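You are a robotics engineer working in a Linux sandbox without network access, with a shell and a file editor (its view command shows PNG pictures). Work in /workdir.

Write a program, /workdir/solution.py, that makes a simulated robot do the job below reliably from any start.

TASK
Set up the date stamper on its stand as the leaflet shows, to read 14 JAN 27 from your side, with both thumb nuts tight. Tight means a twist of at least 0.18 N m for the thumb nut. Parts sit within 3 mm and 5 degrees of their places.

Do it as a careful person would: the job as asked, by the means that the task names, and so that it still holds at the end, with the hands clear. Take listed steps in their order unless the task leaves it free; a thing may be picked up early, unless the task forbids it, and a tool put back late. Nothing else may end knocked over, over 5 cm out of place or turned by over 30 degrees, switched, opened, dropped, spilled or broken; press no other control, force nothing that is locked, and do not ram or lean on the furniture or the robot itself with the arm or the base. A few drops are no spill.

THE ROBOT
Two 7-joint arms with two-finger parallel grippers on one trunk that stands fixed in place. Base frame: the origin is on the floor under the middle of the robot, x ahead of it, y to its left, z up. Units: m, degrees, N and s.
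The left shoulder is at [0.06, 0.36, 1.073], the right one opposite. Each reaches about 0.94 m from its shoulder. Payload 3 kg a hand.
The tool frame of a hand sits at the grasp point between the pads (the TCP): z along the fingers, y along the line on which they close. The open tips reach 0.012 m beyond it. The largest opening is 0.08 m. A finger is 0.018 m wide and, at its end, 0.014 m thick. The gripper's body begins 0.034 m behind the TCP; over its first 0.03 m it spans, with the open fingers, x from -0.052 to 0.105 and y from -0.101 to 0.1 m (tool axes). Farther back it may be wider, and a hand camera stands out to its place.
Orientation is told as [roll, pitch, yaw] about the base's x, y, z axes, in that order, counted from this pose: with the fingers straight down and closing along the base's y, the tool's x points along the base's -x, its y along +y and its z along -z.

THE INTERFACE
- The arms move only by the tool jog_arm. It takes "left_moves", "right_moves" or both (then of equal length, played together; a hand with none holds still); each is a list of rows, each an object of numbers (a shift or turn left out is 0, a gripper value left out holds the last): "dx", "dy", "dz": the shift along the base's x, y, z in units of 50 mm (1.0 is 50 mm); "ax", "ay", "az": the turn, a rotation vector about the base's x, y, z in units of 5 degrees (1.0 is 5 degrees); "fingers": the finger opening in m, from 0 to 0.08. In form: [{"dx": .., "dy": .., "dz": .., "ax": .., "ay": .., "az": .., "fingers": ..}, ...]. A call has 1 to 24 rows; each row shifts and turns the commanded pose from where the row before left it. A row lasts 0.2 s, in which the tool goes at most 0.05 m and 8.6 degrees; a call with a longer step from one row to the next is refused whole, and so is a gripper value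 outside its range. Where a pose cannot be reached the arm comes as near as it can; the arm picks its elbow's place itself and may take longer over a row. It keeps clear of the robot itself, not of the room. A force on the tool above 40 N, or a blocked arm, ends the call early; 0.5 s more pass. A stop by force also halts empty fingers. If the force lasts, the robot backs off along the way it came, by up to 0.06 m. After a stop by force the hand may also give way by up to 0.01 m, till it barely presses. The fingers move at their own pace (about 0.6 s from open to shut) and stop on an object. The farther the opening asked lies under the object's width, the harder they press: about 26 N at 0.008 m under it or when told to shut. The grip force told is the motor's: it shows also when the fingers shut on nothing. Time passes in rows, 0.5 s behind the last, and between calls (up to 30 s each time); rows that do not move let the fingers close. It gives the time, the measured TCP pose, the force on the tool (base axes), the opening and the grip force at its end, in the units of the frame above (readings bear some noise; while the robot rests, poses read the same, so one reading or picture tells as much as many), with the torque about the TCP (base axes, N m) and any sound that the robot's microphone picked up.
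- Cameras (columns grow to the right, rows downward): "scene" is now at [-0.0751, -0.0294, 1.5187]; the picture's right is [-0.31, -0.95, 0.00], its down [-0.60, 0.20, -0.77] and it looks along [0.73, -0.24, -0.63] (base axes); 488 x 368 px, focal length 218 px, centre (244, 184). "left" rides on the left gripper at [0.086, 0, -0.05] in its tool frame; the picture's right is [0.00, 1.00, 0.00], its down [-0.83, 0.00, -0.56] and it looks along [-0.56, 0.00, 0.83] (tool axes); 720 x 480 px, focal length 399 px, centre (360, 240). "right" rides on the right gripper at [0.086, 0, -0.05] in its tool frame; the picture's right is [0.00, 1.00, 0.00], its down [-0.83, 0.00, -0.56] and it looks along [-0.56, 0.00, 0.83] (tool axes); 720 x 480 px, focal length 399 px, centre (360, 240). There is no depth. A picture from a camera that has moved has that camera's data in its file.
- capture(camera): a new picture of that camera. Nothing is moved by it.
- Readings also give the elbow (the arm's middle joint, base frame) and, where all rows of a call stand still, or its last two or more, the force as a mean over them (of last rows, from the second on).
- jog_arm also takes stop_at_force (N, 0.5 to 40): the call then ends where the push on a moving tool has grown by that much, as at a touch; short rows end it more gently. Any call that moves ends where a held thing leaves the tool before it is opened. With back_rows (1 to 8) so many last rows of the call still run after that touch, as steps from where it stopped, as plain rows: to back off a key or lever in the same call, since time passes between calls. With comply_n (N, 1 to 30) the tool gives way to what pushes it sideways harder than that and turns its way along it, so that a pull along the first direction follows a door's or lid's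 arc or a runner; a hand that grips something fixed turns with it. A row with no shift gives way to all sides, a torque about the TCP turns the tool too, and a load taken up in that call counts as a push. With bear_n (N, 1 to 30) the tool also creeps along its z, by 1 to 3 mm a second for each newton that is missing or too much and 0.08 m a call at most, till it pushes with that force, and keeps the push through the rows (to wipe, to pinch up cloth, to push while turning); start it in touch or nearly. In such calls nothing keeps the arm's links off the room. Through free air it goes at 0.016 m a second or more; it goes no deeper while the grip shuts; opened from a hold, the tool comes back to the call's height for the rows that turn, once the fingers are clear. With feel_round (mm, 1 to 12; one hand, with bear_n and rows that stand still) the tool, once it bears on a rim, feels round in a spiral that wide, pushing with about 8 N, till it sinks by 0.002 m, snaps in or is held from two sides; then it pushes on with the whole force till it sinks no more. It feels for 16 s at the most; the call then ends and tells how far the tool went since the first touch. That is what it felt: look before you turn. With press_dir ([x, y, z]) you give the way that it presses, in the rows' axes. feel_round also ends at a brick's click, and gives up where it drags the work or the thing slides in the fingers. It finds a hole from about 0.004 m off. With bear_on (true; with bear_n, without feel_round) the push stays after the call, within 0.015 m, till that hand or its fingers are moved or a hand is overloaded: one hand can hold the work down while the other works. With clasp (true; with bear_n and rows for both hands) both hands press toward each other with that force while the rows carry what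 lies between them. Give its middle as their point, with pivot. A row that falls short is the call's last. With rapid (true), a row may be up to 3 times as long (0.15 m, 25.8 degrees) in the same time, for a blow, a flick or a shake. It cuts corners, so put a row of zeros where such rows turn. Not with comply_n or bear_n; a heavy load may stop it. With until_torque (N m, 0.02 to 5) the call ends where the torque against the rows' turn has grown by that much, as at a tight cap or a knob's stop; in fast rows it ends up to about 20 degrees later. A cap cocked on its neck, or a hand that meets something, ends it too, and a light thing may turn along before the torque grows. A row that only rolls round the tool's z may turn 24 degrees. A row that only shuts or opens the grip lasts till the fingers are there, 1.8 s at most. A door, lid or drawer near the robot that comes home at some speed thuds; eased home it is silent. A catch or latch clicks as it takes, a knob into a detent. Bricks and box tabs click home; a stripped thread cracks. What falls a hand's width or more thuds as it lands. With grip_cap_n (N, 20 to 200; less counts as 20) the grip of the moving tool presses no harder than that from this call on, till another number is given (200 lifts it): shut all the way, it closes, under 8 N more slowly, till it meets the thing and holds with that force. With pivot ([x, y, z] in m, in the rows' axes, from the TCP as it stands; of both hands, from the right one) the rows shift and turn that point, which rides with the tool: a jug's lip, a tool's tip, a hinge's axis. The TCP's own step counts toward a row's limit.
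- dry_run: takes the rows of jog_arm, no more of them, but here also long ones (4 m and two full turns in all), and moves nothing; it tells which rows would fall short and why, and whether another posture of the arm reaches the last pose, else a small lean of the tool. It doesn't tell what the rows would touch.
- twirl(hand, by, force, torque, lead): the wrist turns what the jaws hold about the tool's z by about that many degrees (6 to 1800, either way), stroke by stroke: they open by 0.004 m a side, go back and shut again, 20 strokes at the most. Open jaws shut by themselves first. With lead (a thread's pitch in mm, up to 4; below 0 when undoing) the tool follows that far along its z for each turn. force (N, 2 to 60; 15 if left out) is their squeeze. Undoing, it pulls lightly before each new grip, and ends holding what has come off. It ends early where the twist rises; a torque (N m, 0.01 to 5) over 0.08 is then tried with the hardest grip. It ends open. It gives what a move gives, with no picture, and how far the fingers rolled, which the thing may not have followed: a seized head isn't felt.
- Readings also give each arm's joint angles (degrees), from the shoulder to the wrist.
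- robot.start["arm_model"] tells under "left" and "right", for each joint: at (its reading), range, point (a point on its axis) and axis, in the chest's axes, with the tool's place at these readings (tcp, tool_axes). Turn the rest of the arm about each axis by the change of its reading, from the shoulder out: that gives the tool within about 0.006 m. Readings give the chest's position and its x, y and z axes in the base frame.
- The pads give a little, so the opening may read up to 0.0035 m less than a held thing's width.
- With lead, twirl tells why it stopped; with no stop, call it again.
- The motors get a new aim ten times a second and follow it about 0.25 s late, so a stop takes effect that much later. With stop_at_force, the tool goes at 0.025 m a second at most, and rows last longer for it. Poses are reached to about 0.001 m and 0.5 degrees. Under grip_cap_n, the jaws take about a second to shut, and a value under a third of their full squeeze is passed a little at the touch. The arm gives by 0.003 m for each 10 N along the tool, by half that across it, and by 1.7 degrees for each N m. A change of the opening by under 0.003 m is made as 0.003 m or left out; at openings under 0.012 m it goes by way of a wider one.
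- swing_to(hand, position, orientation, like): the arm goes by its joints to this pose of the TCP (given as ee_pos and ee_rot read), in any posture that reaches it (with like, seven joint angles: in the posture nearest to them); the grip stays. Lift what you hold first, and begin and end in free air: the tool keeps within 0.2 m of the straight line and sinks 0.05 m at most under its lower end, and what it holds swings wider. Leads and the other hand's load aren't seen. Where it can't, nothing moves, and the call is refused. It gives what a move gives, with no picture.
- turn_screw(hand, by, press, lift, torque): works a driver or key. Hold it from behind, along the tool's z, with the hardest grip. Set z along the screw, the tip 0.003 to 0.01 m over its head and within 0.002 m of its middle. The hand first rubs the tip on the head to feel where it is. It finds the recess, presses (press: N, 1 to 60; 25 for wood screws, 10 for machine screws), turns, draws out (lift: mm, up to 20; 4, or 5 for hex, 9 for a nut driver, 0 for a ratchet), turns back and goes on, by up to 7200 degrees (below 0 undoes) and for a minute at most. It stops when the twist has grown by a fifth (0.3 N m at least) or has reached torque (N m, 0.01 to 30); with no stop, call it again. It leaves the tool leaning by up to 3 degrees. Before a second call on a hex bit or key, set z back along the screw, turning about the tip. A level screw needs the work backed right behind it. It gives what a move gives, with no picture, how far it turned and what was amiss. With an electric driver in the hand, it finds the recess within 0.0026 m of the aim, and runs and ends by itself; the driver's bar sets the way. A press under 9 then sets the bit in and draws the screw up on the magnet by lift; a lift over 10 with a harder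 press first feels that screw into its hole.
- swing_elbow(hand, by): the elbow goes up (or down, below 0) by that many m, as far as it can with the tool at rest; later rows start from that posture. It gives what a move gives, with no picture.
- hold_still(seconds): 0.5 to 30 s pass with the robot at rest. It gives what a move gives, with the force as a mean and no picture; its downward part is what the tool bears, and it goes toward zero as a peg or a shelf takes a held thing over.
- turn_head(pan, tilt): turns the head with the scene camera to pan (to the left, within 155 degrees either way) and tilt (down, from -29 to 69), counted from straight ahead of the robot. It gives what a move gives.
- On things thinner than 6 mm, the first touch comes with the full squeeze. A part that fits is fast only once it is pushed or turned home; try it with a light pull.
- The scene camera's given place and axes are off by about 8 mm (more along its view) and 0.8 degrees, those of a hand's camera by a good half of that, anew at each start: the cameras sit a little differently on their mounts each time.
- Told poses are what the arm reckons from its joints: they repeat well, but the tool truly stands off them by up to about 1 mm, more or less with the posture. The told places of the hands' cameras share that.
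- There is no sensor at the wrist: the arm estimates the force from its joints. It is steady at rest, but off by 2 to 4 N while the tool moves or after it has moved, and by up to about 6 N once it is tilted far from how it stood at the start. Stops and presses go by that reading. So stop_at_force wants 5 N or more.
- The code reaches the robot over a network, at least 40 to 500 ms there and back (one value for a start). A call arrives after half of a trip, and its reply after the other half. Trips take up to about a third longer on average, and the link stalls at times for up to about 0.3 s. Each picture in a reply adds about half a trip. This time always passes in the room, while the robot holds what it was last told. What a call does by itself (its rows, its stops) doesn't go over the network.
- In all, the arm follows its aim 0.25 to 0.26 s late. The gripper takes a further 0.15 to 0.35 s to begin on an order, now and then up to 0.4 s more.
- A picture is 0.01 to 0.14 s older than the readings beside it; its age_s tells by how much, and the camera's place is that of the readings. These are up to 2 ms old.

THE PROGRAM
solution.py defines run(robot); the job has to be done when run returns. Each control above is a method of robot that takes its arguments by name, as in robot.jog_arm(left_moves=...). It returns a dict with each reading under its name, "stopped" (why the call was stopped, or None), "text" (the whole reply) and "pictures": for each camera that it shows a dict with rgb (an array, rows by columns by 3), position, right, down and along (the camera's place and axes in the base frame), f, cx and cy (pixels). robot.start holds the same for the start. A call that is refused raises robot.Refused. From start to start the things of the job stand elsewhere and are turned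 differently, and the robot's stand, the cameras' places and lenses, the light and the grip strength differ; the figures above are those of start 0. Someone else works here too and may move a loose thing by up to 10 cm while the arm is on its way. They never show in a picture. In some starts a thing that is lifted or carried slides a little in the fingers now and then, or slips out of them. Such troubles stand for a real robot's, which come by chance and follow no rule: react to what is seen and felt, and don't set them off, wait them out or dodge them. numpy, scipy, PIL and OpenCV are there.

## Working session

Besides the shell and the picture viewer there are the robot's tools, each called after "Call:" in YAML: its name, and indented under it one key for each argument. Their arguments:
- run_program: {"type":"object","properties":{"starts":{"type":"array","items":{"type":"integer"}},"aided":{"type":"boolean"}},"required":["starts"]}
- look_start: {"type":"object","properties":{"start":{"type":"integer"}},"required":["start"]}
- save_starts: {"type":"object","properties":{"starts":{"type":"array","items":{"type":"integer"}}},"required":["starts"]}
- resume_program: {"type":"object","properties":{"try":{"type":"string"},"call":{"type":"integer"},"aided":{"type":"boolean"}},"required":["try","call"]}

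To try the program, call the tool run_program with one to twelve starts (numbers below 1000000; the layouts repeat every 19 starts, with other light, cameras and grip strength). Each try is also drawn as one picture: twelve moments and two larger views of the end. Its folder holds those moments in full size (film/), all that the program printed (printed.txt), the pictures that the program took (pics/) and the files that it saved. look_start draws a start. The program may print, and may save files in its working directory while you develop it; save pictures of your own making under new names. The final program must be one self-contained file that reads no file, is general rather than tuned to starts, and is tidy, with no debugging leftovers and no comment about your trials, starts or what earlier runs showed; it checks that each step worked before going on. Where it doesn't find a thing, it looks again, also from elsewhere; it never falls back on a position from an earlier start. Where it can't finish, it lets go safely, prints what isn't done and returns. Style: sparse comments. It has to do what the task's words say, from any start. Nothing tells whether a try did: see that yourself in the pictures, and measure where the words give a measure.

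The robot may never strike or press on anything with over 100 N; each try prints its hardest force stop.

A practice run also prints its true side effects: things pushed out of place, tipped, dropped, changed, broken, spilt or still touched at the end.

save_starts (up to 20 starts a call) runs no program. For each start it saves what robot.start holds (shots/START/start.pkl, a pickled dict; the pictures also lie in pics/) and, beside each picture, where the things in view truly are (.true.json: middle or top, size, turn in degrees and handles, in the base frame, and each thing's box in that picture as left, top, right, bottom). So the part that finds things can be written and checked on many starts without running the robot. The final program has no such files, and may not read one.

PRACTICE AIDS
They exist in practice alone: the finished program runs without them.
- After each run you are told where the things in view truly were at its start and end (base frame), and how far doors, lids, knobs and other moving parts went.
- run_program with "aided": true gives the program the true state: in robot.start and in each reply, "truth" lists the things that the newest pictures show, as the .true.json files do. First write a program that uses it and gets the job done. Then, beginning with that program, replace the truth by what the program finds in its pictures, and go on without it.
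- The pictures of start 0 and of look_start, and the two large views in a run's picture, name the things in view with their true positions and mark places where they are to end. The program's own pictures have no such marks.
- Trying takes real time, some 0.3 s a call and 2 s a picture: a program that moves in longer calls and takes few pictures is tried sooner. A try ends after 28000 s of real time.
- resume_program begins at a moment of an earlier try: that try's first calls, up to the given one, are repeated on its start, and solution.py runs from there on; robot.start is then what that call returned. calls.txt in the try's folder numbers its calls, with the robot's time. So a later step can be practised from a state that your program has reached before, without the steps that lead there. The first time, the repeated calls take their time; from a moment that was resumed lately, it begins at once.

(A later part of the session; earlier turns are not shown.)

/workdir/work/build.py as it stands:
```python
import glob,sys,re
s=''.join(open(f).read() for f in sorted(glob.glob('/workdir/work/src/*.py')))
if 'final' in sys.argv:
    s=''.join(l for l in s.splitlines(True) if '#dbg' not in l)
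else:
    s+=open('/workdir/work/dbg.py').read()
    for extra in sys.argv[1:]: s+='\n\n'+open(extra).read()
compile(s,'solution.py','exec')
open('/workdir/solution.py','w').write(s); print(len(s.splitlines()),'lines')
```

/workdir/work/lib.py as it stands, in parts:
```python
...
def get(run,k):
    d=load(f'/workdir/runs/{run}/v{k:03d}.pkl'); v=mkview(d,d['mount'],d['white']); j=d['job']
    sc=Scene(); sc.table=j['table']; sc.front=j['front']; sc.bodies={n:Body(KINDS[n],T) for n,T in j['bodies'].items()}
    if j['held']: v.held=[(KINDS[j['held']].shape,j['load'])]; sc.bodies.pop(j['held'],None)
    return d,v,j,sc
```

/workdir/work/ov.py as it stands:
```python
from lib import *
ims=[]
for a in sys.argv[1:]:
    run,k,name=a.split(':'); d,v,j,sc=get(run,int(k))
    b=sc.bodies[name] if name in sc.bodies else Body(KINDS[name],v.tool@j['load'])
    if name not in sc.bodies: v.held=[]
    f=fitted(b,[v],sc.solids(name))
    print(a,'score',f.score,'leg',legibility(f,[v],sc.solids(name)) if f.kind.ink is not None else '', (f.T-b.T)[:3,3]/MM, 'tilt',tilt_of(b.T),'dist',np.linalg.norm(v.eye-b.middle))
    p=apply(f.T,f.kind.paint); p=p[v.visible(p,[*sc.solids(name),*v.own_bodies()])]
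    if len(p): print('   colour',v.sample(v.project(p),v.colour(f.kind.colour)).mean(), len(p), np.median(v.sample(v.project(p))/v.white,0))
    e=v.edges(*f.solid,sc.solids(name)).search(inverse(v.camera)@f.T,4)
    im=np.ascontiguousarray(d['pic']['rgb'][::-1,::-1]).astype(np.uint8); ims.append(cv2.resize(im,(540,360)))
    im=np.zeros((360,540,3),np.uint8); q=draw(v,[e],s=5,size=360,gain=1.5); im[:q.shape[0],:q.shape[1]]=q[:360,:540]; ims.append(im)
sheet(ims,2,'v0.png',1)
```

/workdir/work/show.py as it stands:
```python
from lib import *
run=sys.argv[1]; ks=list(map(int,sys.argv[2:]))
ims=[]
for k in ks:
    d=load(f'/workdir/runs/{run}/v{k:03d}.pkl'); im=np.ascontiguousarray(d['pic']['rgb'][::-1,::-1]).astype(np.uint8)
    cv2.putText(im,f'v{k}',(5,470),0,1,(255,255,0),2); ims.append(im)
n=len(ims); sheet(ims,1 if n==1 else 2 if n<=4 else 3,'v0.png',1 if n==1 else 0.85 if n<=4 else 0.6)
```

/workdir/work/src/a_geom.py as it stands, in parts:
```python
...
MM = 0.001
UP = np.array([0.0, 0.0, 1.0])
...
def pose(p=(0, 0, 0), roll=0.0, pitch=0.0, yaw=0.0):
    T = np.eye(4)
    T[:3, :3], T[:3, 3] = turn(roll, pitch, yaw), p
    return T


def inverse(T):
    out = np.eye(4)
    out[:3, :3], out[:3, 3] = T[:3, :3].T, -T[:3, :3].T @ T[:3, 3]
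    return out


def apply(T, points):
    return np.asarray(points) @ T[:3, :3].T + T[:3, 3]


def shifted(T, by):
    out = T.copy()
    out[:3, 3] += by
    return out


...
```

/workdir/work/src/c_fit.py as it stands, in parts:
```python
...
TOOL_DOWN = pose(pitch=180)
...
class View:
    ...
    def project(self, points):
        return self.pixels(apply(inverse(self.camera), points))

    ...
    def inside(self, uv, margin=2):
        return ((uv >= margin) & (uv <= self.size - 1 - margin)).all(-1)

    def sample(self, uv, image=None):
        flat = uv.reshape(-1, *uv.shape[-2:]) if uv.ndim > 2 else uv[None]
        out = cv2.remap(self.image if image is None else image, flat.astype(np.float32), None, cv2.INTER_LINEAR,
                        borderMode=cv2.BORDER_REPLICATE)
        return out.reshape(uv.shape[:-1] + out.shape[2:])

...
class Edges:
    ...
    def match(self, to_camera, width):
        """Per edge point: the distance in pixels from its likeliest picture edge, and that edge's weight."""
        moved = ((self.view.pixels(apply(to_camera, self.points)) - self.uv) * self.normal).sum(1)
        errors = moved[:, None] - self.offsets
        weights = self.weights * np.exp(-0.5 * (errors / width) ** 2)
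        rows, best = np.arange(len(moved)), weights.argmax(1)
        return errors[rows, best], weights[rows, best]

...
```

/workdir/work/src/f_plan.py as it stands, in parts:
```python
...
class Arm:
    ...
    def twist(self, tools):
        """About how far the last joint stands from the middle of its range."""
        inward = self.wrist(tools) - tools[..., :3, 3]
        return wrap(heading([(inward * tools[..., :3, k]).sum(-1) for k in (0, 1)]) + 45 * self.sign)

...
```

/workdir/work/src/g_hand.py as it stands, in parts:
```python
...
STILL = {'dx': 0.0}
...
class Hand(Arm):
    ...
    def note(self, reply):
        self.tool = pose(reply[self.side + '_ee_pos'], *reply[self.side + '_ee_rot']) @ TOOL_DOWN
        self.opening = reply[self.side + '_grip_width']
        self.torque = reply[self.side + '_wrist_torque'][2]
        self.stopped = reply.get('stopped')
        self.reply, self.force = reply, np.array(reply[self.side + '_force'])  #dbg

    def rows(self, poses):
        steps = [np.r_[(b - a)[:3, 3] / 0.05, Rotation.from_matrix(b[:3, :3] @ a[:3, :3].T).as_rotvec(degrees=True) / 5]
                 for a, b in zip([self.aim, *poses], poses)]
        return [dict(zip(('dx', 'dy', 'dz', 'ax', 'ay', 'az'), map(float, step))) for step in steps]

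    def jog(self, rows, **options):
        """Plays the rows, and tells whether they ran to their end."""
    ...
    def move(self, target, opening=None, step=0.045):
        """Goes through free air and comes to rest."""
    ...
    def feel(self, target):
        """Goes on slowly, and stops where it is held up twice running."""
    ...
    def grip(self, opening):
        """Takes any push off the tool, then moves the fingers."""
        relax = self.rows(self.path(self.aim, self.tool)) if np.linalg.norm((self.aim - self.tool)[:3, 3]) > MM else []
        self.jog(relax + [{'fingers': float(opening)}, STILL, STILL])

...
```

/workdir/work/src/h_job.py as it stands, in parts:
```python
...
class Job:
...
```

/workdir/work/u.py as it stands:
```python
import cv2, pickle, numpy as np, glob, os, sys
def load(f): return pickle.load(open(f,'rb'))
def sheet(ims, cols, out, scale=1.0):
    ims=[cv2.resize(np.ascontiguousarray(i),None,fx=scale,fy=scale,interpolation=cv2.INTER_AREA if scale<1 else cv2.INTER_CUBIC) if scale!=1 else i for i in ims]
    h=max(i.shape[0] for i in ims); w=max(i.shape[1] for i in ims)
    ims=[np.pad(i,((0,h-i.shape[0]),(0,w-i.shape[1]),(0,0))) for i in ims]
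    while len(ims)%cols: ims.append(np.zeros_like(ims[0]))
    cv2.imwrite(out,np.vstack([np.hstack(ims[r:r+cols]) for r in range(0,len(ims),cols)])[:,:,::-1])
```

View /workdir/work/v0.png

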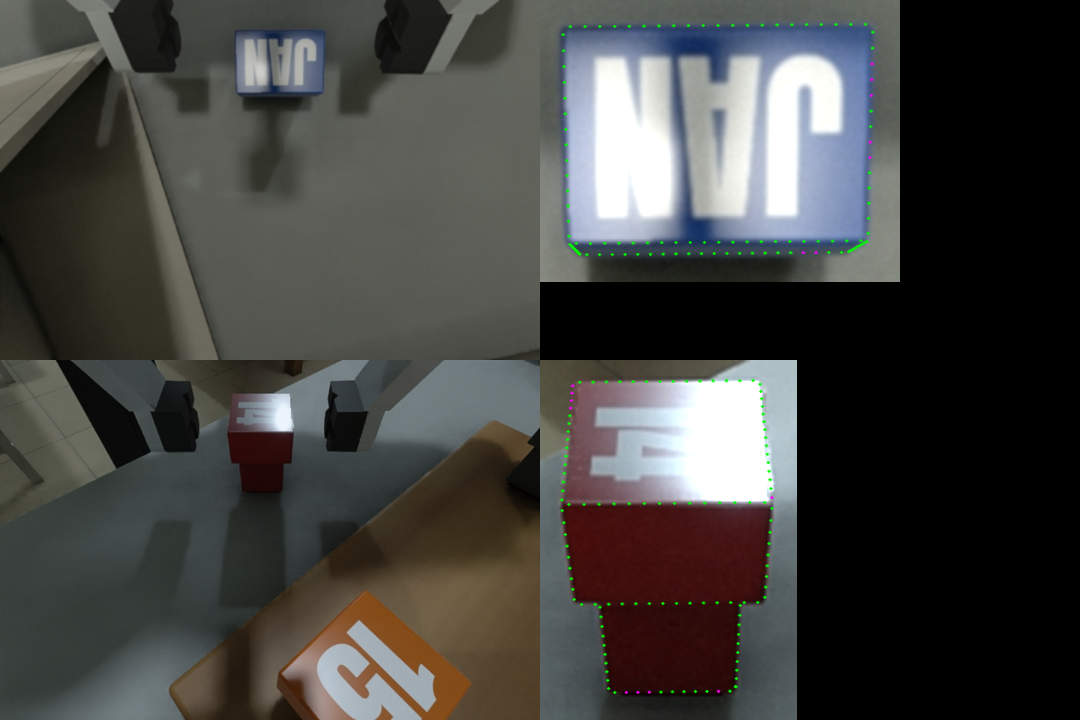

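```bash
cd /workdir/work; sed -n 4,12p ../runs/020_start1/printed.txt | cut -c1-170; grep -n "^v4[789] \|^v5[0-1] " ../runs/020_start1/printed.txt | cut -c1-170;  grep -v "^v" ../runs/020_start1/printed.txt; grep "^v1[5-7] " ../runs/020_start4/printed.txt | cut -c1-170; for s in 3 5 6; do grep -v "held\|confirm\|stroke\|gauge\|grip\|in hand\|short by" ../runs/020_start$s/printed.txt | cut -c1-200; done; python3 show.py 020_start1 10 11 18 48 49 57
```

```text
v7 FRAME 0.40 right lean 0.00 0.01 seat
v8     confirm frame 0.69 [ 0.27 -0.6  -0.02] 0.13
v9     confirm frame 0.63 [ 0.   -0.23 -0.02] 0.13
v9   grip 39.60 37.90 [0.1 0.3 0.2]
v10   in hand 0.63 [-0.55  0.06  0.3 ] 0.29
v10   STOPPED: stopped in row 4 (right hand): the held thing left the tool; the commanded pose is now the measured one [ 621.5 -280.7  759.4] [ 1.6  0.  -1.5]
Looking again: the arm was stopped (stopped in row 4 (right hand): the held thing left the tool; the commanded pose is now the measured one)
v10 SURPRISE the arm was stopped (stopped in row 4 (right hand): the held thing left the tool; the commanded pose is now the measured one)
v18     confirm leaflet 0.72 [ 0.18 -0.52  0.01] 0.05
74:v47     confirm month 0.92 [ 0.18 -0.36 -0.01] 0.14
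75:v47   grip 20.20 38.80 [ 0.6  0.4 -0.2]
76:v48   in hand 0.65 [ 0.31 -0.13  0.08] 0.15
77:v49     held 0.67 [-0.04 -0.04  0.04] 0.15 0.67 [-0.01 -0.04  0.02] 0.05
78:v49   STOPPED: stopped in row 6 (right hand): the held thing left the tool; the commanded pose is now the measured one [ 750.1 -223.3  847.5] [ 1.   0.3 -0.7]
80:v49 SURPRISE the arm was stopped (stopped in row 6 (right hand): the held thing left the tool; the commanded pose is now the measured one)
Looking again: the arm was stopped (stopped in row 4 (right hand): the held thing left the tool; the commanded pose is now the measured one)
Looking again: something is in the way of the frame
Looking again: the arm was stopped (stopped in row 6 (right hand): the held thing left the tool; the commanded pose is now the measured one)
The stamper is set up, and both nuts are tight.
v15   in hand 0.64 [-0.85  0.09  0.42] 0.16
v16     held 0.65 [-0.22  0.04 -0.09] 0.58 0.65 [-0.27  0.03 -0.19] 0.72
v17     held 0.70 [ 0.16 -0.06  0.05] 0.42 0.70 [ 0.2  -0.05  0.15] 0.53
v17     confirm stand 0.35 [-0.49 -0.6  -0.01] 0.01
v17 SURPRISE the stand is not where it was
v7 right camera [10.09  1.46 -6.81 -0.33 -0.01  0.2 ] [103.6  103.03  99.63]
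v7 table 729.29 front 0.55 leaflet 0.70; stand 0.60; board 0.63; frame 0.66; handle 0.64; day 0.81; month 0.68; first nut 0.63; second nut 0.63; spare day 0.74; spare month 0.81; year 0.74; spare year
v7 FRAME 0.40 right lean 0.00 0.00 seat
v13   sunk [0.15 0.2  0.45] [ 0.1 -1.7  0.3]
v14 DAY 0.58 right lean 0.00 0.02 seat
v20   sunk [0.28 0.29 0.25] [ 0.2 -1.   0.2]
v21 MONTH 3.53 right lean 0.00 0.03 seat
v27   sunk [-0.24  0.4   0.11] [-0.2 -1.1  0.9]
v28 YEAR 15.50 right lean 20.00 20.00 [0.68 0.05 0.73]
v32   down [ 0.69  0.23 -0.05] [-0.4 -2.7  5.3]
v33 YEAR 2.58 right lean 0.00 0.03 seat
v39   sunk [ 0.05 -0.1   0.44] [ 0.6 -0.4  0.7]
v40 HANDLE 0.00 right lean 0.01 0.03 seat
v46   sunk [0.21 0.03 0.2 ] [ 1.3 -0.6  1.1]
v47 FIRST NUT 0.00 right lean 0.00 0.02 seat
v53   sunk [ 0.19  0.25 -0.07] [ 0.2 -0.8  0. ]
v61 SECOND NUT 0.00 right lean 0.00 0.02 seat
v67   sunk [0.06 0.49 0.16] [ 0.  -0.7  0.7]
The stamper is set up, and both nuts are tight.
v7 right camera [-2.77 -3.15  9.76 -0.29 -0.22  0.24] [84.22 86.82 84.39]
v7 table 729.88 front 0.55 leaflet 0.72; stand 0.56; board 0.59; frame 0.68; handle 0.65; day 0.89; month 0.80; first nut 0.67; second nut 0.67; spare day 0.76; spare month 0.83; year 0.85; spare year
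v7 FRAME 2.64 right lean 0.00 0.02 seat
v13   sunk [ 0.    0.43 -0.07] [-1.4  2.1 -1.9]
v14 DAY 11.25 right lean 5.01 5.00 [ 0.68 -0.23  0.73]
v18   down [1.4  0.04 0.34] [0.8 0.9 5.8]
v19 DAY 0.58 right lean 0.00 0.03 seat
v25   sunk [0.19 0.11 0.17] [-0.2  1.1 -0.5]
v26 MONTH 0.58 right lean 0.00 0.02 seat
v32   sunk [ 0.09  0.13 -0.31] [-1.1  0.7  5.4]
v33 YEAR 16.58 right lean 30.00 30.00 [ 0.68 -0.23  0.73]
v37   down [1.25 0.8  0.01] [ 0.   2.2 -0.3]
v38 YEAR 2.58 right lean 0.00 0.04 seat
v44   sunk [ 0.36 -0.29  0.66] [-0.4  1.1 -0.8]
v45 HANDLE 0.00 right lean 0.01 0.04 seat
v51   sunk [ 0.39 -0.74 -0.04] [-2.   1.8  3.9]
v52 FIRST NUT 0.00 right lean 0.00 0.04 seat
v58   sunk [ 0.29 -0.22  0.26] [ 0.2  2.1 -1.6]
v67 SECOND NUT 0.00 right lean 0.00 0.04 seat
v73   sunk [-0.51  0.09 -0.07] [-1.2  1.2 -0.4]
The stamper is set up, and both nuts are tight.
v7 right camera [ 0.44  2.7  -5.63  0.11  0.07 -0.1 ] [85.51 87.43 78.49]
v7 table 729.18 front 0.55 leaflet 0.77; stand 0.58; board 0.61; frame 0.71; handle 0.65; day 0.88; month 0.86; first nut 0.73; second nut 0.71; spare day 0.75; spare month 0.79; year 0.85; spare year
v7 FRAME 0.40 right lean 0.00 0.01 seat
v13   sunk [ 0.34 -0.2   0.49] [ 0.1 -0.2  0. ]
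v14 DAY 0.83 right lean 0.00 0.01 seat
v20   sunk [0.52 0.35 0.45] [ 0.8 -0.6  1.2]
v21 MONTH 0.58 right lean 0.00 0.01 seat
v27   sunk [ 0.25  0.08 -0.06] [ 1.4 -0.1 -0.2]
v28 YEAR 2.58 right lean 0.00 0.02 seat
v34   sunk [ 0.34 -0.81  0.43] [0.5 0.1 1.6]
v35 HANDLE 0.02 right lean 0.01 0.01 seat
v41   sunk [ 0.64 -0.11  0.21] [ 0.9  0.  -0.3]
v42 FIRST NUT 0.00 right lean 0.00 0.01 seat
v48   sunk [ 0.45 -0.06 -0.16] [2.  2.5 0.5]
v56 SECOND NUT 0.00 right lean 0.00 0.03 seat
v62   sunk [-0.32 -0.25 -0.47] [ 3.   0.6 -0.4]
The stamper is set up, and both nuts are tight.
```

View /workdir/work/v0.png

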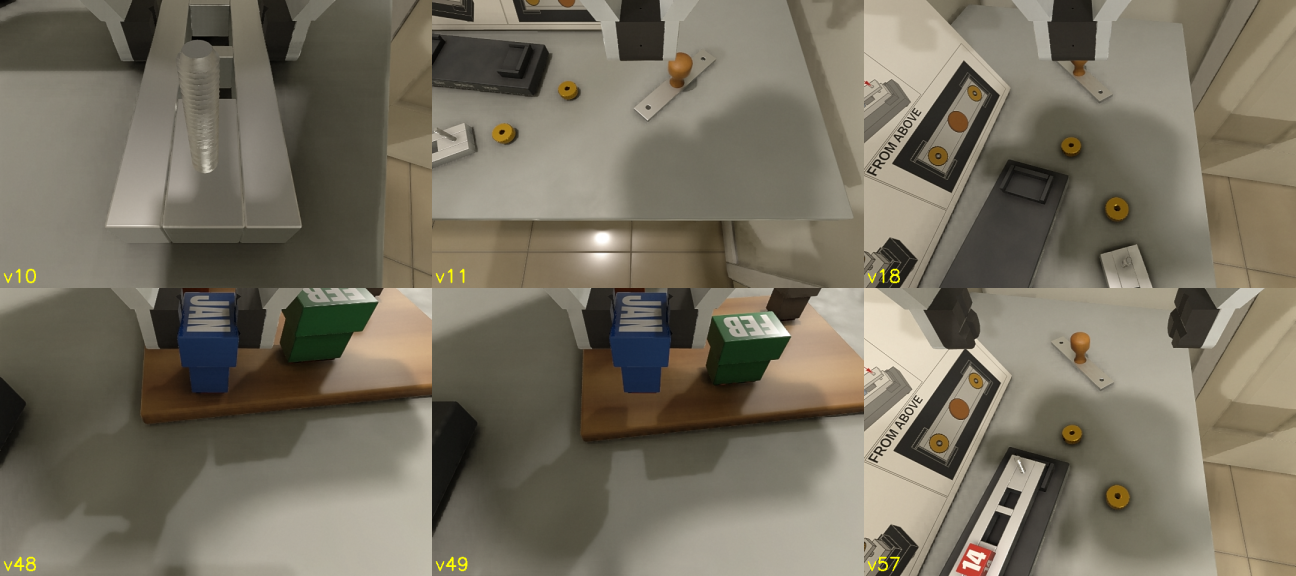

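```bash
cd /workdir/work; sed -i 's/print(a,.score./print(a,"score"/' ov.py; python3 ov.py 020_start4:17:stand 020_start5:92:stand 020_start5:93:stand
```

```text
020_start4:17:stand score 0.35155394678952134 leg  [-0.49 -0.6  -0.01] tilt 0.008082802094096363 dist 0.1608859612536118
   colour 1.0 16 [0.1  0.11 0.12]
020_start5:92:stand score 0.35163909965174767 leg  [0.2 0.2 0. ] tilt 0.023973084177872476 dist 0.22177344249482112
   colour 1.0 24 [0.26 0.27 0.29]
020_start5:93:stand score 0.3843373649617442 leg  [-0.25 -0.31  0.  ] tilt 0.023973084177872476 dist 0.2198139347483517
   colour 0.9868164 24 [0.15 0.16 0.15]
```

View /workdir/work/v0.png

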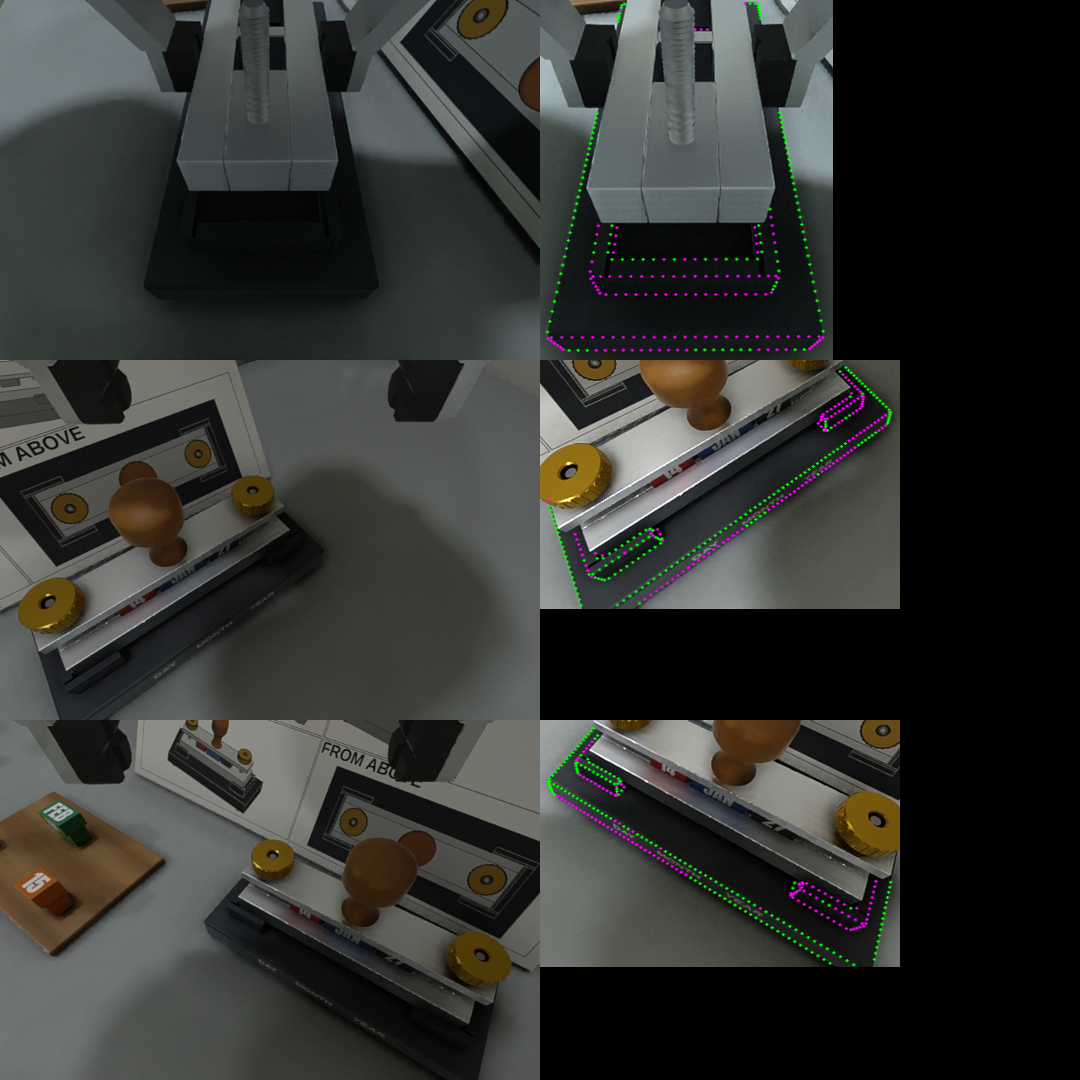

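Call:
look_start:
  start: 6

```text
clock: 0.0
left_ee_pos: [0.59, 0.0236, 0.9902]
left_ee_rot: [0.0, 0.0, 0.0]
left_force: [0.0, 0.0, 0.0]
left_wrist_torque: [0.0, 0.0, 0.0]
left_grip_width: 0.0799
left_finger_force: 0.0
left_joint angles: [26.9, 18.3, 5.9, 106.5, -2.3, 55.4, 33.9]
left_elbow: [0.214, 0.2721, 1.3469]
right_ee_pos: [0.4564, -0.4928, 1.0059]
right_ee_rot: [0.0, 0.0, 0.0]
right_force: [0.0, 0.0, 0.0]
right_wrist_torque: [0.0, 0.0, 0.0]
right_grip_width: 0.0799
right_finger_force: 0.0
right_joint angles: [-19.2, -17.4, 0.7, 147.8, 0.3, 49.6, -18.8]
right_elbow: [0.045, -0.354, 1.399]
chest position: [-0.0, -0.0, 1.0729]
chest axes: [[1.0, 0.0, 0.0], [0.0, 1.0, 0.0], [0.0, 0.0, 1.0]]
head pan, tilt: [-20.2, 44.3]
pictures: runs/021_start6/pics/000_scene.png, runs/021_start6/pics/000_right.png, runs/021_start6/pics/000_left.png
```

```bash
cd /workdir/work; python3 show.py 020_start6 1 3 80 81; cat layouts.txt | cut -c1-260 | head -24
```

```text
--- 0 [0.6022, 0.0019, 1.0543] [0.0, 0.0, 0.0] [0.4133, -0.3421, 1.022] [-0.1, 0.0, 0.0] [-18.3, 39.3] [0.0, -0.0003, 1.0729] 399.2 217.7
    stamp stand [0.744, -0.331, 0.747] [0.19, 0.08, 0.035] -93.0 0
    type frame [0.605, -0.297, 0.752] [0.15, 0.04, 0.044] -98.0 0
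    month block [0.589, -0.167, 0.745] [0.031, 0.021, 0.031] 14.0 0
    day block [0.79, -0.163, 0.745] [0.022, 0.021, 0.031] 52.0 0
    year block [0.633, 0.037, 0.745] [0.022, 0.021, 0.031] 150.0 0
    stamp handle [0.751, -0.576, 0.757] [0.15, 0.032, 0.054] -56.0 0
    thumb nut [0.619, -0.559, 0.736] [0.026, 0.026, 0.013] 52.0 0
    thumb nut [0.626, -0.442, 0.736] [0.026, 0.026, 0.013] -9.0 0
    year block [0.672, -0.04, 0.753] [0.022, 0.021, 0.031] -90.0 0
    month block [0.727, -0.095, 0.753] [0.031, 0.021, 0.031] -90.0 0
    day block [0.672, -0.15, 0.753] [0.022, 0.021, 0.031] -90.0 0
    type board [0.7, -0.095, 0.734] [0.17, 0.115, 0.008] -90.0 0
    timer knob [0.74, 0.12, 0.738] [0.024, 0.024, 0.016] -55.0 0
    pressing arm [0.625, 0.196, 0.751] [0.242, 0.026, 0.042] -90.0 0
    hinge pin [0.749, 0.21, 0.755] [0.016, 0.064, 0.016] -90.0 9
    pin rest [0.749, 0.21, 0.743] [0.04, 0.075, 0.027] -90.0 0
--- 1 [0.5366, -0.022, 1.0572] [-0.1, 0.0, 0.0] [0.4298, -0.3693, 1.0476] [0.1, 0.0, -0.2] [-10.4, 43.3] [0.0001, -0.0002, 1.073] 399.2 215.6
    stamp stand [0.769, -0.331, 0.747] [0.19, 0.08, 0.035] -97.0 0
    type frame [0.622, -0.281, 0.752] [0.15, 0.04, 0.044] -67.0 0
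    month block [0.737, -0.147, 0.753] [0.031, 0.021, 0.031] -8.0 0
    day block [0.802, 0.042, 0.745] [0.022, 0.021, 0.031] -13.0 0
    year block [0.588, -0.113, 0.745] [0.022, 0.021, 0.031] 10.0 0
    stamp handle [0.741, -0.625, 0.757] [0.15, 0.032, 0.054] -45.0 0
```

View /workdir/work/v0.png

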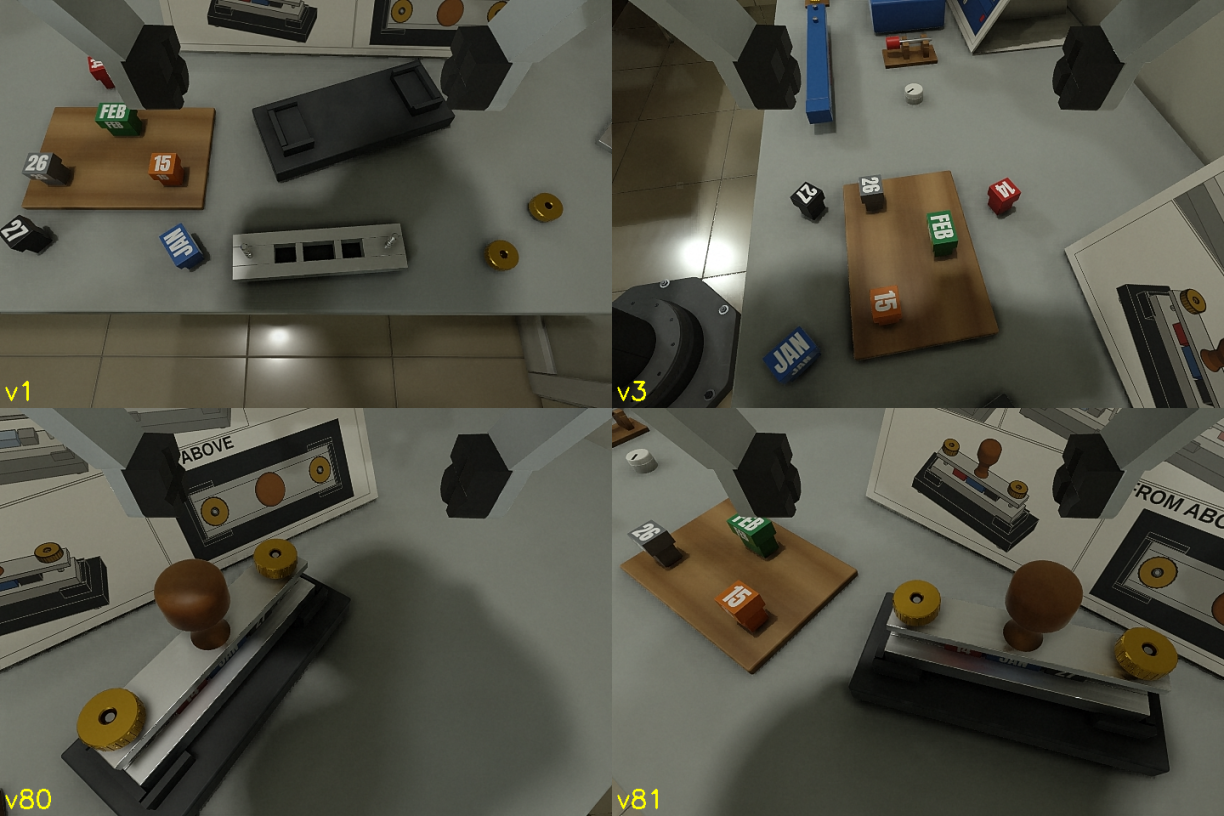

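```bash
cd /workdir/work; python3 - <<'E'
from lib import *
from PIL import Image
a=np.array(Image.open('../runs/021_start6/pics/000_right.png').convert('RGB'))
b=np.array(Image.open('../runs/021_start6/pics/000_scene.png').convert('RGB'))
print(a.shape,b.shape)
# rectified leaflet from survey views
ims=[]
for run in ['018_start0','020_start6']:
  best=None; acc=0; wsum=0
  for k in range(0,60):
    try: d,v,j,sc=get(run,k)
    except Exception as e: continue
    d9,_,_,sc9=get(run,9)
    T=sc9.bodies['leaflet'].T; v.mount=d9['mount']
    g=np.stack(np.meshgrid(np.arange(-210,210,.5),np.arange(300,0,-.5)),-1)*MM
    P=apply(T,np.dstack([g,0*g[...,0]]))
    uv=v.project(P); ok=v.inside(uv)&(v.sample(uv,v.clear)>0.9)&((apply(inverse(v.camera),P))[...,2]>0.02)
    ray=P-v.eye; dist=np.linalg.norm(ray,axis=2); w=ok*(abs(ray@T[:3,2])/dist**2.5)**8
    acc=acc+v.sample(uv)*w[...,None]; wsum=wsum+w
  ims.append(np.clip(1.6*acc/(wsum[...,None]+1e-9),0,255).astype(np.uint8))
im=np.zeros((1100,1680,3),np.uint8); im[:600]=np.hstack(ims); im[600:600+a.shape[0],:a.shape[1]]=a[:500,:1680]; im[600:600+min(500,b.shape[0]),800:800+b.shape[1]]=b[:500,:880]
Image.fromarray(im).save('v0.png')
E
```

```text
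(480, 720, 3) (368, 488, 3)
```

View /workdir/work/v0.png

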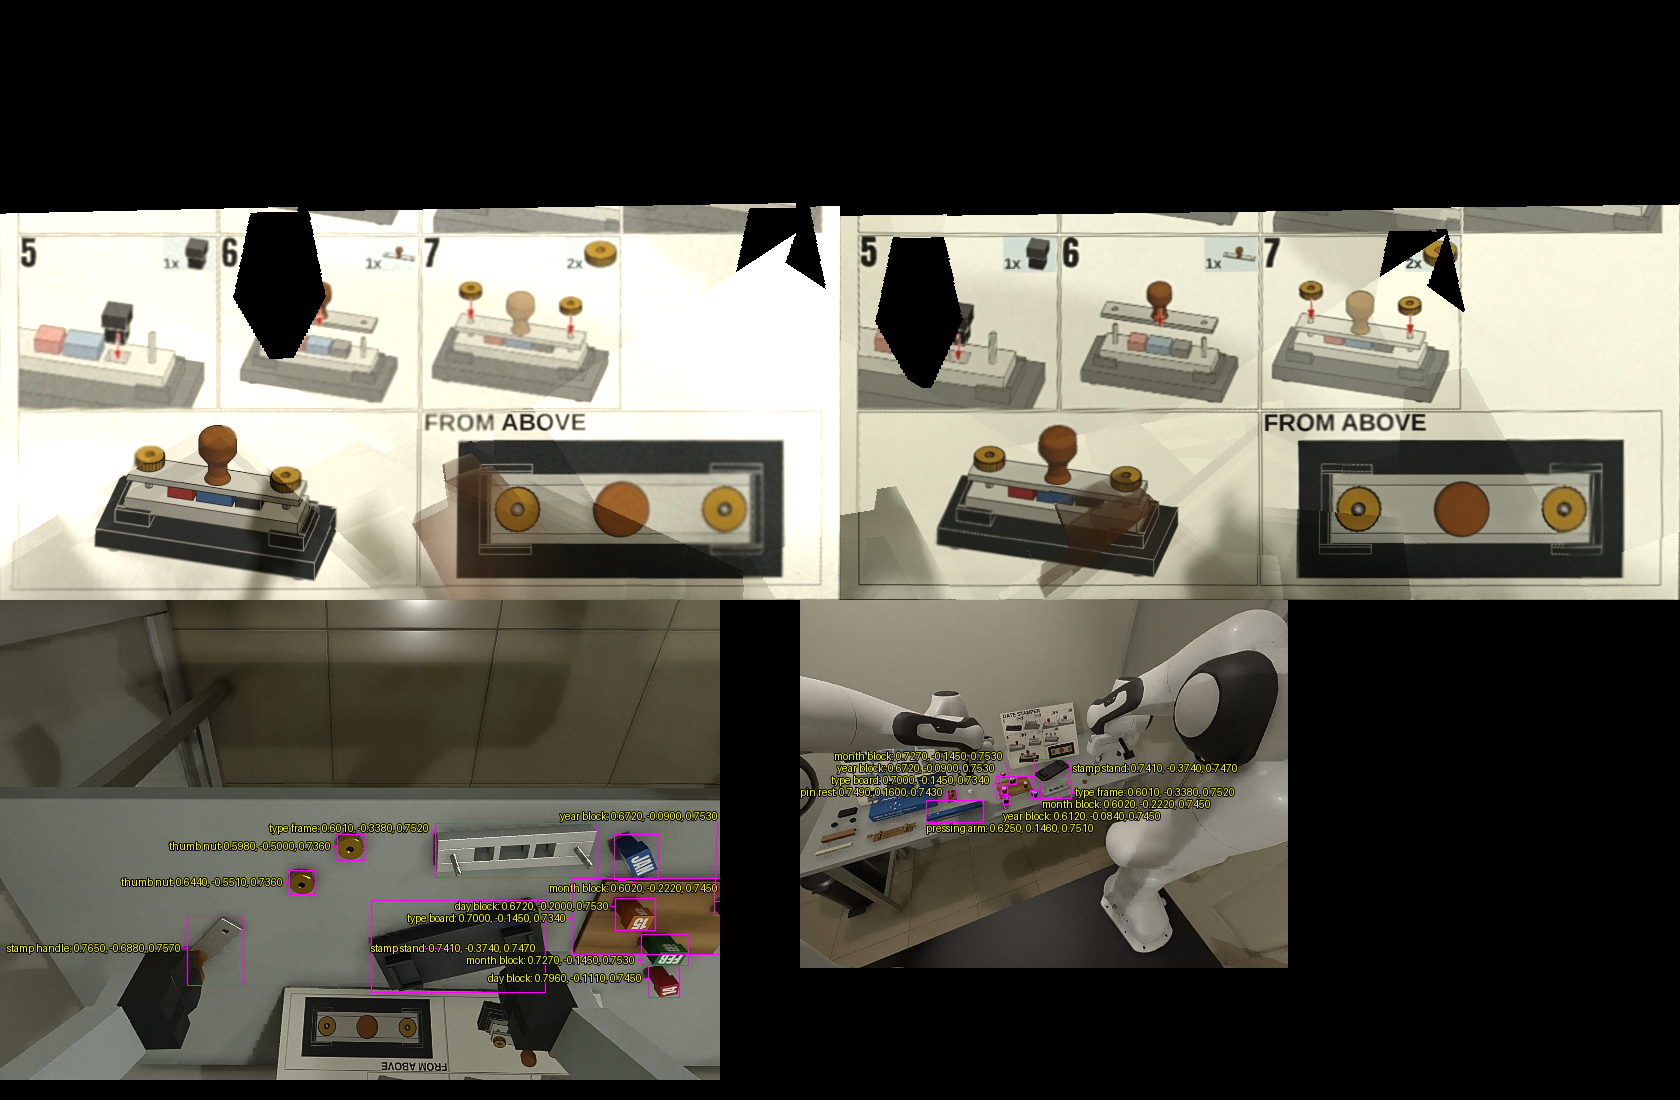

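```bash
cd /workdir/work; cat > exp1.py <<'E'
def run(robot):
    job = Job(robot); hand = job.right
    job.left.move(job.left.home)
    S = pose((0.7405, -0.375, 0.7293), yaw=110)
    def show(tag):
        r = robot.hold_still(seconds=1); hand.note(r)
        t = robot.capture(camera='right')['truth']
        print(tag, hand.tool[:3, 3] * 1000, r['right_mean force'], r['right_wrist_torque'], hand.opening, hand.twist(hand.tool), [(q['centre'], q.get('yaw'), q.get('tilt')) for q in t if q['name'] == 'stamp stand'])
    tool = S @ pose((0.067, 0, 0.035)) @ TOOL_DOWN
    hand.move(shifted(tool, 0.12 * UP), 0.072); hand.move(shifted(tool, 0.03 * UP)); hand.feel(tool); show('down')
    hand.grip(0); show('shut')
    hand.move(shifted(tool, 0.01 * UP), step=0.005); show('up 10')
    hand.move(shifted(tool, 0.03 * UP), step=0.005); show('up 30')
    hand.feel(tool); show('down')
    for a in range(30, 181, 30):
        way = [S @ pose(yaw=-b) @ inverse(S) @ tool for b in np.arange(a - 27, a + 1, 3)]
        ok = hand.jog(hand.rows(way) + [STILL]); show(f'turn {a} {hand.stopped}')
        if not ok: break
    hand.grip(0.07); hand.move(shifted(hand.tool, 0.12 * UP)); show('end')
E
python3 build.py exp1.py
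```

```text
1599 lines
```

Call:
run_program:
  starts: [6]
  aided: true

```text
start 6: the program ran to its end; ended at 65 s after 43 calls; force stops 0; side effects: none; picture: runs/022_start6/film.png
truly, at the start (base frame, m): stamp stand middle [0.741, -0.374, 0.747], turned 110.0 degrees; type frame middle [0.601, -0.338, 0.752], turned -86.0 degrees; month block middle [0.602, -0.222, 0.745], turned 36.0 degrees; day block middle [0.796, -0.111, 0.745], turned -160.0 degrees; year block middle [0.612, -0.084, 0.745], turned -131.0 degrees; stamp handle middle [0.765, -0.688, 0.757], turned 138.0 degrees; thumb nut middle [0.644, -0.551, 0.736], turned -89.0 degrees; thumb nut middle [0.598, -0.5, 0.736], turned 168.0 degrees; year block middle [0.672, -0.09, 0.753], turned -90.0 degrees; pressing arm middle [0.625, 0.146, 0.751], turned -90.0 degrees; timer knob middle [0.74, 0.07, 0.738], turned -55.0 degrees; hinge pin middle [0.749, 0.16, 0.755], turned -90.0 degrees; month block middle [0.727, -0.145, 0.753], turned -90.0 degrees; type board middle [0.7, -0.145, 0.734], turned -90.0 degrees; pin rest middle [0.749, 0.16, 0.743], turned -90.0 degrees; day block middle [0.672, -0.2, 0.753], turned -90.0 degrees
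truly, at the end (base frame, m): stamp stand middle [0.732, -0.425, 0.747], turned -28.0 degrees; type frame middle [0.601, -0.338, 0.752], turned -86.0 degrees; month block middle [0.602, -0.222, 0.745], turned 36.0 degrees; day block middle [0.796, -0.111, 0.745], turned -160.0 degrees; year block middle [0.612, -0.084, 0.745], turned -131.0 degrees; stamp handle middle [0.765, -0.688, 0.757], turned 138.0 degrees; thumb nut middle [0.644, -0.551, 0.736], turned -89.0 degrees; leaflet middle [0.949, -0.389, 0.863], turned -91.0 degrees; day block middle [0.672, -0.2, 0.753], turned -90.0 degrees; month block middle [0.727, -0.145, 0.753], turned -90.0 degrees; type board middle [0.7, -0.145, 0.734], turned -90.0 degrees; heating strip middle [0.62, 0.405, 0.748], turned -90.0 degrees; strip rest middle [0.62, 0.405, 0.738], turned -90.0 degrees; year block middle [0.672, -0.09, 0.753], turned -90.0 degrees; insulating bar middle [0.615, 0.615, 0.736], turned -90.0 degrees; sealing machine body middle [0.76, 0.36, 0.781], turned -90.0 degrees
down [ 717.6 -312.2  764.3] [1.19, 0.93, 0.18] [0.12, 0.21, 0.12] 0.0722 60.86210203964069 [([0.741, -0.374, 0.747], 110.0, 0)]
shut [ 717.6 -312.2  764.2] [1.29, 0.92, 0.6] [0.11, 0.58, 0.18] 0.0522 60.974713938061484 [([0.741, -0.374, 0.747], 110.0, 0)]
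up 10 [ 717.9 -311.2  776. ] [3.5, -0.68, -12.83] [0.25, 0.23, -0.28] 0.0522 60.22731266336007 [([0.74, -0.373, 0.754], 110.0, 4)]
up 30 [ 717.8 -311.1  795.9] [0.11, -0.84, -10.75] [0.22, 0.11, -0.36] 0.0522 60.16734557165472 [([0.739, -0.37, 0.764], 109.0, 11)]
down [ 716.5 -305.6  773.6] [0.06, 2.56, -8.94] [0.11, 0.33, 0.08] 0.0522 59.409554698226486 [([0.738, -0.368, 0.752], 109.0, 3)]
turn 30 None [ 753.4 -310.5  765.8] [4.09, -0.27, -7.83] [0.2, 0.28, 0.68] 0.0533 32.04055106403507 [([0.748, -0.376, 0.748], 85.0, 0)]
turn 60 None [ 784.1 -324.7  766.2] [3.42, -2.66, -6.77] [0.4, 0.22, 0.79] 0.0548 3.277487430343683 [([0.75, -0.381, 0.748], 59.0, 0)]
turn 90 None [ 803.8 -353.7  766.1] [4.45, -2.55, -5.59] [0.47, 0.07, 0.3] 0.0566 -24.89943620442881 [([0.75, -0.389, 0.748], 33.0, 0)]
turn 120 None [ 806.7 -389.6  765.8] [1.4, -2.75, -6.26] [0.38, -0.08, 0.68] 0.0577 -52.32469157555525 [([0.745, -0.399, 0.748], 8.0, 0)]
turn 150 None [ 792.3 -419.4  766.1] [5.03, -0.27, -4.05] [0.03, 0.22, 0.61] 0.0581 -79.61535084002259 [([0.735, -0.408, 0.747], -14.0, 0)]
turn 180 stopped in row 5 (right hand): the held thing left the tool; the commanded pose is now the measured one [ 781.7 -420.8  771. ] [-8.46, 3.97, 2.19] [0.07, 0.27, -0.05] 0.0 -92.55007676555975 [([0.732, -0.425, 0.747], -28.0, 0)]
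end [ 782.4 -420.4  891.8] [2.55, 1.63, 0.09] [0.04, 0.35, 0.0] 0.0699 -92.28060067442473 [([0.732, -0.425, 0.747], -28.0, 0)]
```

```bash
cd /workdir/work; python3 - <<'E'
import re
cur=None; rows={}
for l in open('layouts.txt'):
    if l.startswith('---'): cur=int(l.split()[1]); rows[cur]={}
    else:
        m=re.match(r'\s+([a-z ]+) \[(.*?)\] \[(.*?)\] (\S+) (\S+)',l)
        if m: rows[cur].setdefault(m[1],[]).append(([float(x) for x in m[2].split(',')],float(m[4]),m[5]))
for k,r in rows.items():
    f=lambda n,i=0:'%4d,%4d %4d'%(r[n][i][0][0]*1000,r[n][i][0][1]*1000,r[n][i][1]) if n in r and len(r[n])>i else '      -       '
    print('%2d'%k,'stand',f('stamp stand'),'| frame',f('type frame'),'| handle',f('stamp handle'),'| board',f('type board'),'| leaflet',f('leaflet'))
for k in 6,17: print(k,{n:[(v[0][:2],v[1]) for v in vs] for n,vs in rows[k].items()})
E
grep -l leaflet ../shots/*/pics/*.true.json | wc -l; python3 -c "
import json;j=json.load(open('/workdir/shots/17/pics/000_scene.true.json'));print(json.dumps(j)[:900])"
```

```text
 0 stand  744,-331  -93 | frame  605,-297  -98 | handle  751,-576  -56 | board  700, -95  -90 | leaflet       -       
 1 stand  769,-331  -97 | frame  622,-281  -67 | handle  741,-625  -45 | board  700, -95  -90 | leaflet       -       
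 2 stand  771,-296  -90 | frame  578,-240  -95 | handle  772,-541  -98 | board  700, -95  -90 | leaflet       -       
 3 stand  744,-316  -94 | frame  638,-273  -81 | handle  682,-554   74 | board       -        | leaflet       -       
 4 stand  734,-314 -102 | frame  625,-305  -90 | handle  733,-556 -125 | board  700, -95  -90 | leaflet       -       
 5 stand  766,-354  -88 | frame  625,-323  -97 | handle  710,-638  -94 | board       -        | leaflet       -       
 6 stand  741,-374  110 | frame  601,-338  -86 | handle  765,-688  138 | board  700,-145  -90 | leaflet       -       
 7 stand  736,-358  -78 | frame  606,-346   78 | handle  717,-657   17 | board  700, -95  -90 | leaflet       -       
 8 stand  733,-363  -70 | frame  613,-284  -89 | handle  768,-630 -166 | board  700, -95  -90 | leaflet       -       
 9 stand  771,-293  -95 | frame  671,-336   97 | handle  744,-570  -80 | board  702, -78  -80 | leaflet       -       
10 stand  731,-310  -73 | frame  621,-318  -83 | handle  730,-570  -67 | board  700, -95  -90 | leaflet       -       
11 stand  737,-348  -67 | frame  617,-273  -95 | handle  814,-645 -136 | board  700, -95  -90 | leaflet       -       
12 stand  820,-373  -84 | frame  684,-413  -86 | handle  687,-694   97 | board  750,-145  -90 | leaflet       -       
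13 stand  673,-345  -82 | frame  735,-584  149 | handle  765,-401  -96 | board  700,-145  -90 | leaflet       -       
14 stand  756,-347  -98 | frame  635,-381  118 | handle  634,-537  -40 | board  700, -95  -90 | leaflet       -       
15 stand  768,-326  -90 | frame  600,-367  -91 | handle  692,-635   89 | board  700, -95  -90 | leaflet       -       
16 stand  751,-354  -87 | frame  640,-333  114 | handle  913,-577 -118 | board  700, -47  -82 | leaflet       -       
17 stand  673,-436   83 | frame  589,-185   76 | handle  840,-553   -6 | board  700, -95  -90 | leaflet       -       
18 stand  776,-299  -92 | frame  633,-271  165 | handle  709,-641   28 | board  693, -65  -88 | leaflet       -       
6 {'stamp stand': [([0.741, -0.374], 110.0)], 'type frame': [([0.601, -0.338], -86.0)], 'month block': [([0.602, -0.222], 36.0), ([0.727, -0.145], -90.0)], 'day block': [([0.796, -0.111], -160.0), ([0.672, -0.2], -90.0)], 'year block': [([0.612, -0.084], -131.0), ([0.672, -0.09], -90.0)], 'stamp handle': [([0.765, -0.688], 138.0)], 'thumb nut': [([0.644, -0.551], -89.0), ([0.598, -0.5], 168.0)], 'pressing arm': [([0.625, 0.146], -90.0)], 'timer knob': [([0.74, 0.07], -55.0)], 'hinge pin': [([0.749, 0.16], -90.0)], 'type board': [([0.7, -0.145], -90.0)], 'pin rest': [([0.749, 0.16], -90.0)]}
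17 {'stamp stand': [([0.673, -0.436], 83.0)], 'type frame': [([0.589, -0.185], 76.0)], 'month block': [([0.84, -0.006], -70.0), ([0.727, -0.095], -90.0)], 'day block': [([0.595, -0.019], -55.0), ([0.672, -0.15], -90.0)], 'year block': [([0.703, -0.263], 17.0), ([0.672, -0.04], -90.0)], 'stamp handle': [([0.84, -0.553], -6.0)], 'thumb nut': [([0.589, -0.506], 154.0), ([0.692, -0.653], -111.0)], 'pressing arm': [([0.625, 0.196], -90.0)], 'type board': [([0.7, -0.095], -90.0)], 'timer knob': [([0.74, 0.12], -55.0)], 'hinge pin': [([0.749, 0.21], -90.0)], 'pin rest': [([0.749, 0.21], -90.0)]}
0
{"time_s": 0.0, "things": [{"name": "stamp stand", "centre": [0.673, -0.436, 0.747], "size": [0.19, 0.08, 0.035], "yaw": 83.0, "tilt": 0, "foot_top_z": [0.73, 0.765], "box": [260, 164, 304, 182]}, {"name": "type frame", "centre": [0.589, -0.185, 0.752], "size": [0.15, 0.04, 0.044], "yaw": 76.0, "tilt": 0, "foot_top_z": [0.73, 0.774], "box": [218, 191, 253, 204]}, {"name": "month block", "centre": [0.84, -0.006, 0.745], "size": [0.031, 0.021, 0.031], "yaw": -70.0, "tilt": 0, "foot_top_z": [0.73, 0.761], "box": [182, 164, 190, 172]}, {"name": "day block", "centre": [0.595, -0.019, 0.745], "size": [0.022, 0.021, 0.031], "yaw": -55.0, "tilt": 0, "foot_top_z": [0.73, 0.761], "box": [193, 200, 200, 209]}, {"name": "year block", "centre": [0.703, -0.263, 0.745], "size": [0.022, 0.021, 0.031], "yaw": 17.0, "tilt": 0, "foot_top_z": [0.73, 0.761], "box": [242, 171, 248, 179]}, {"name": "stamp hand
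```

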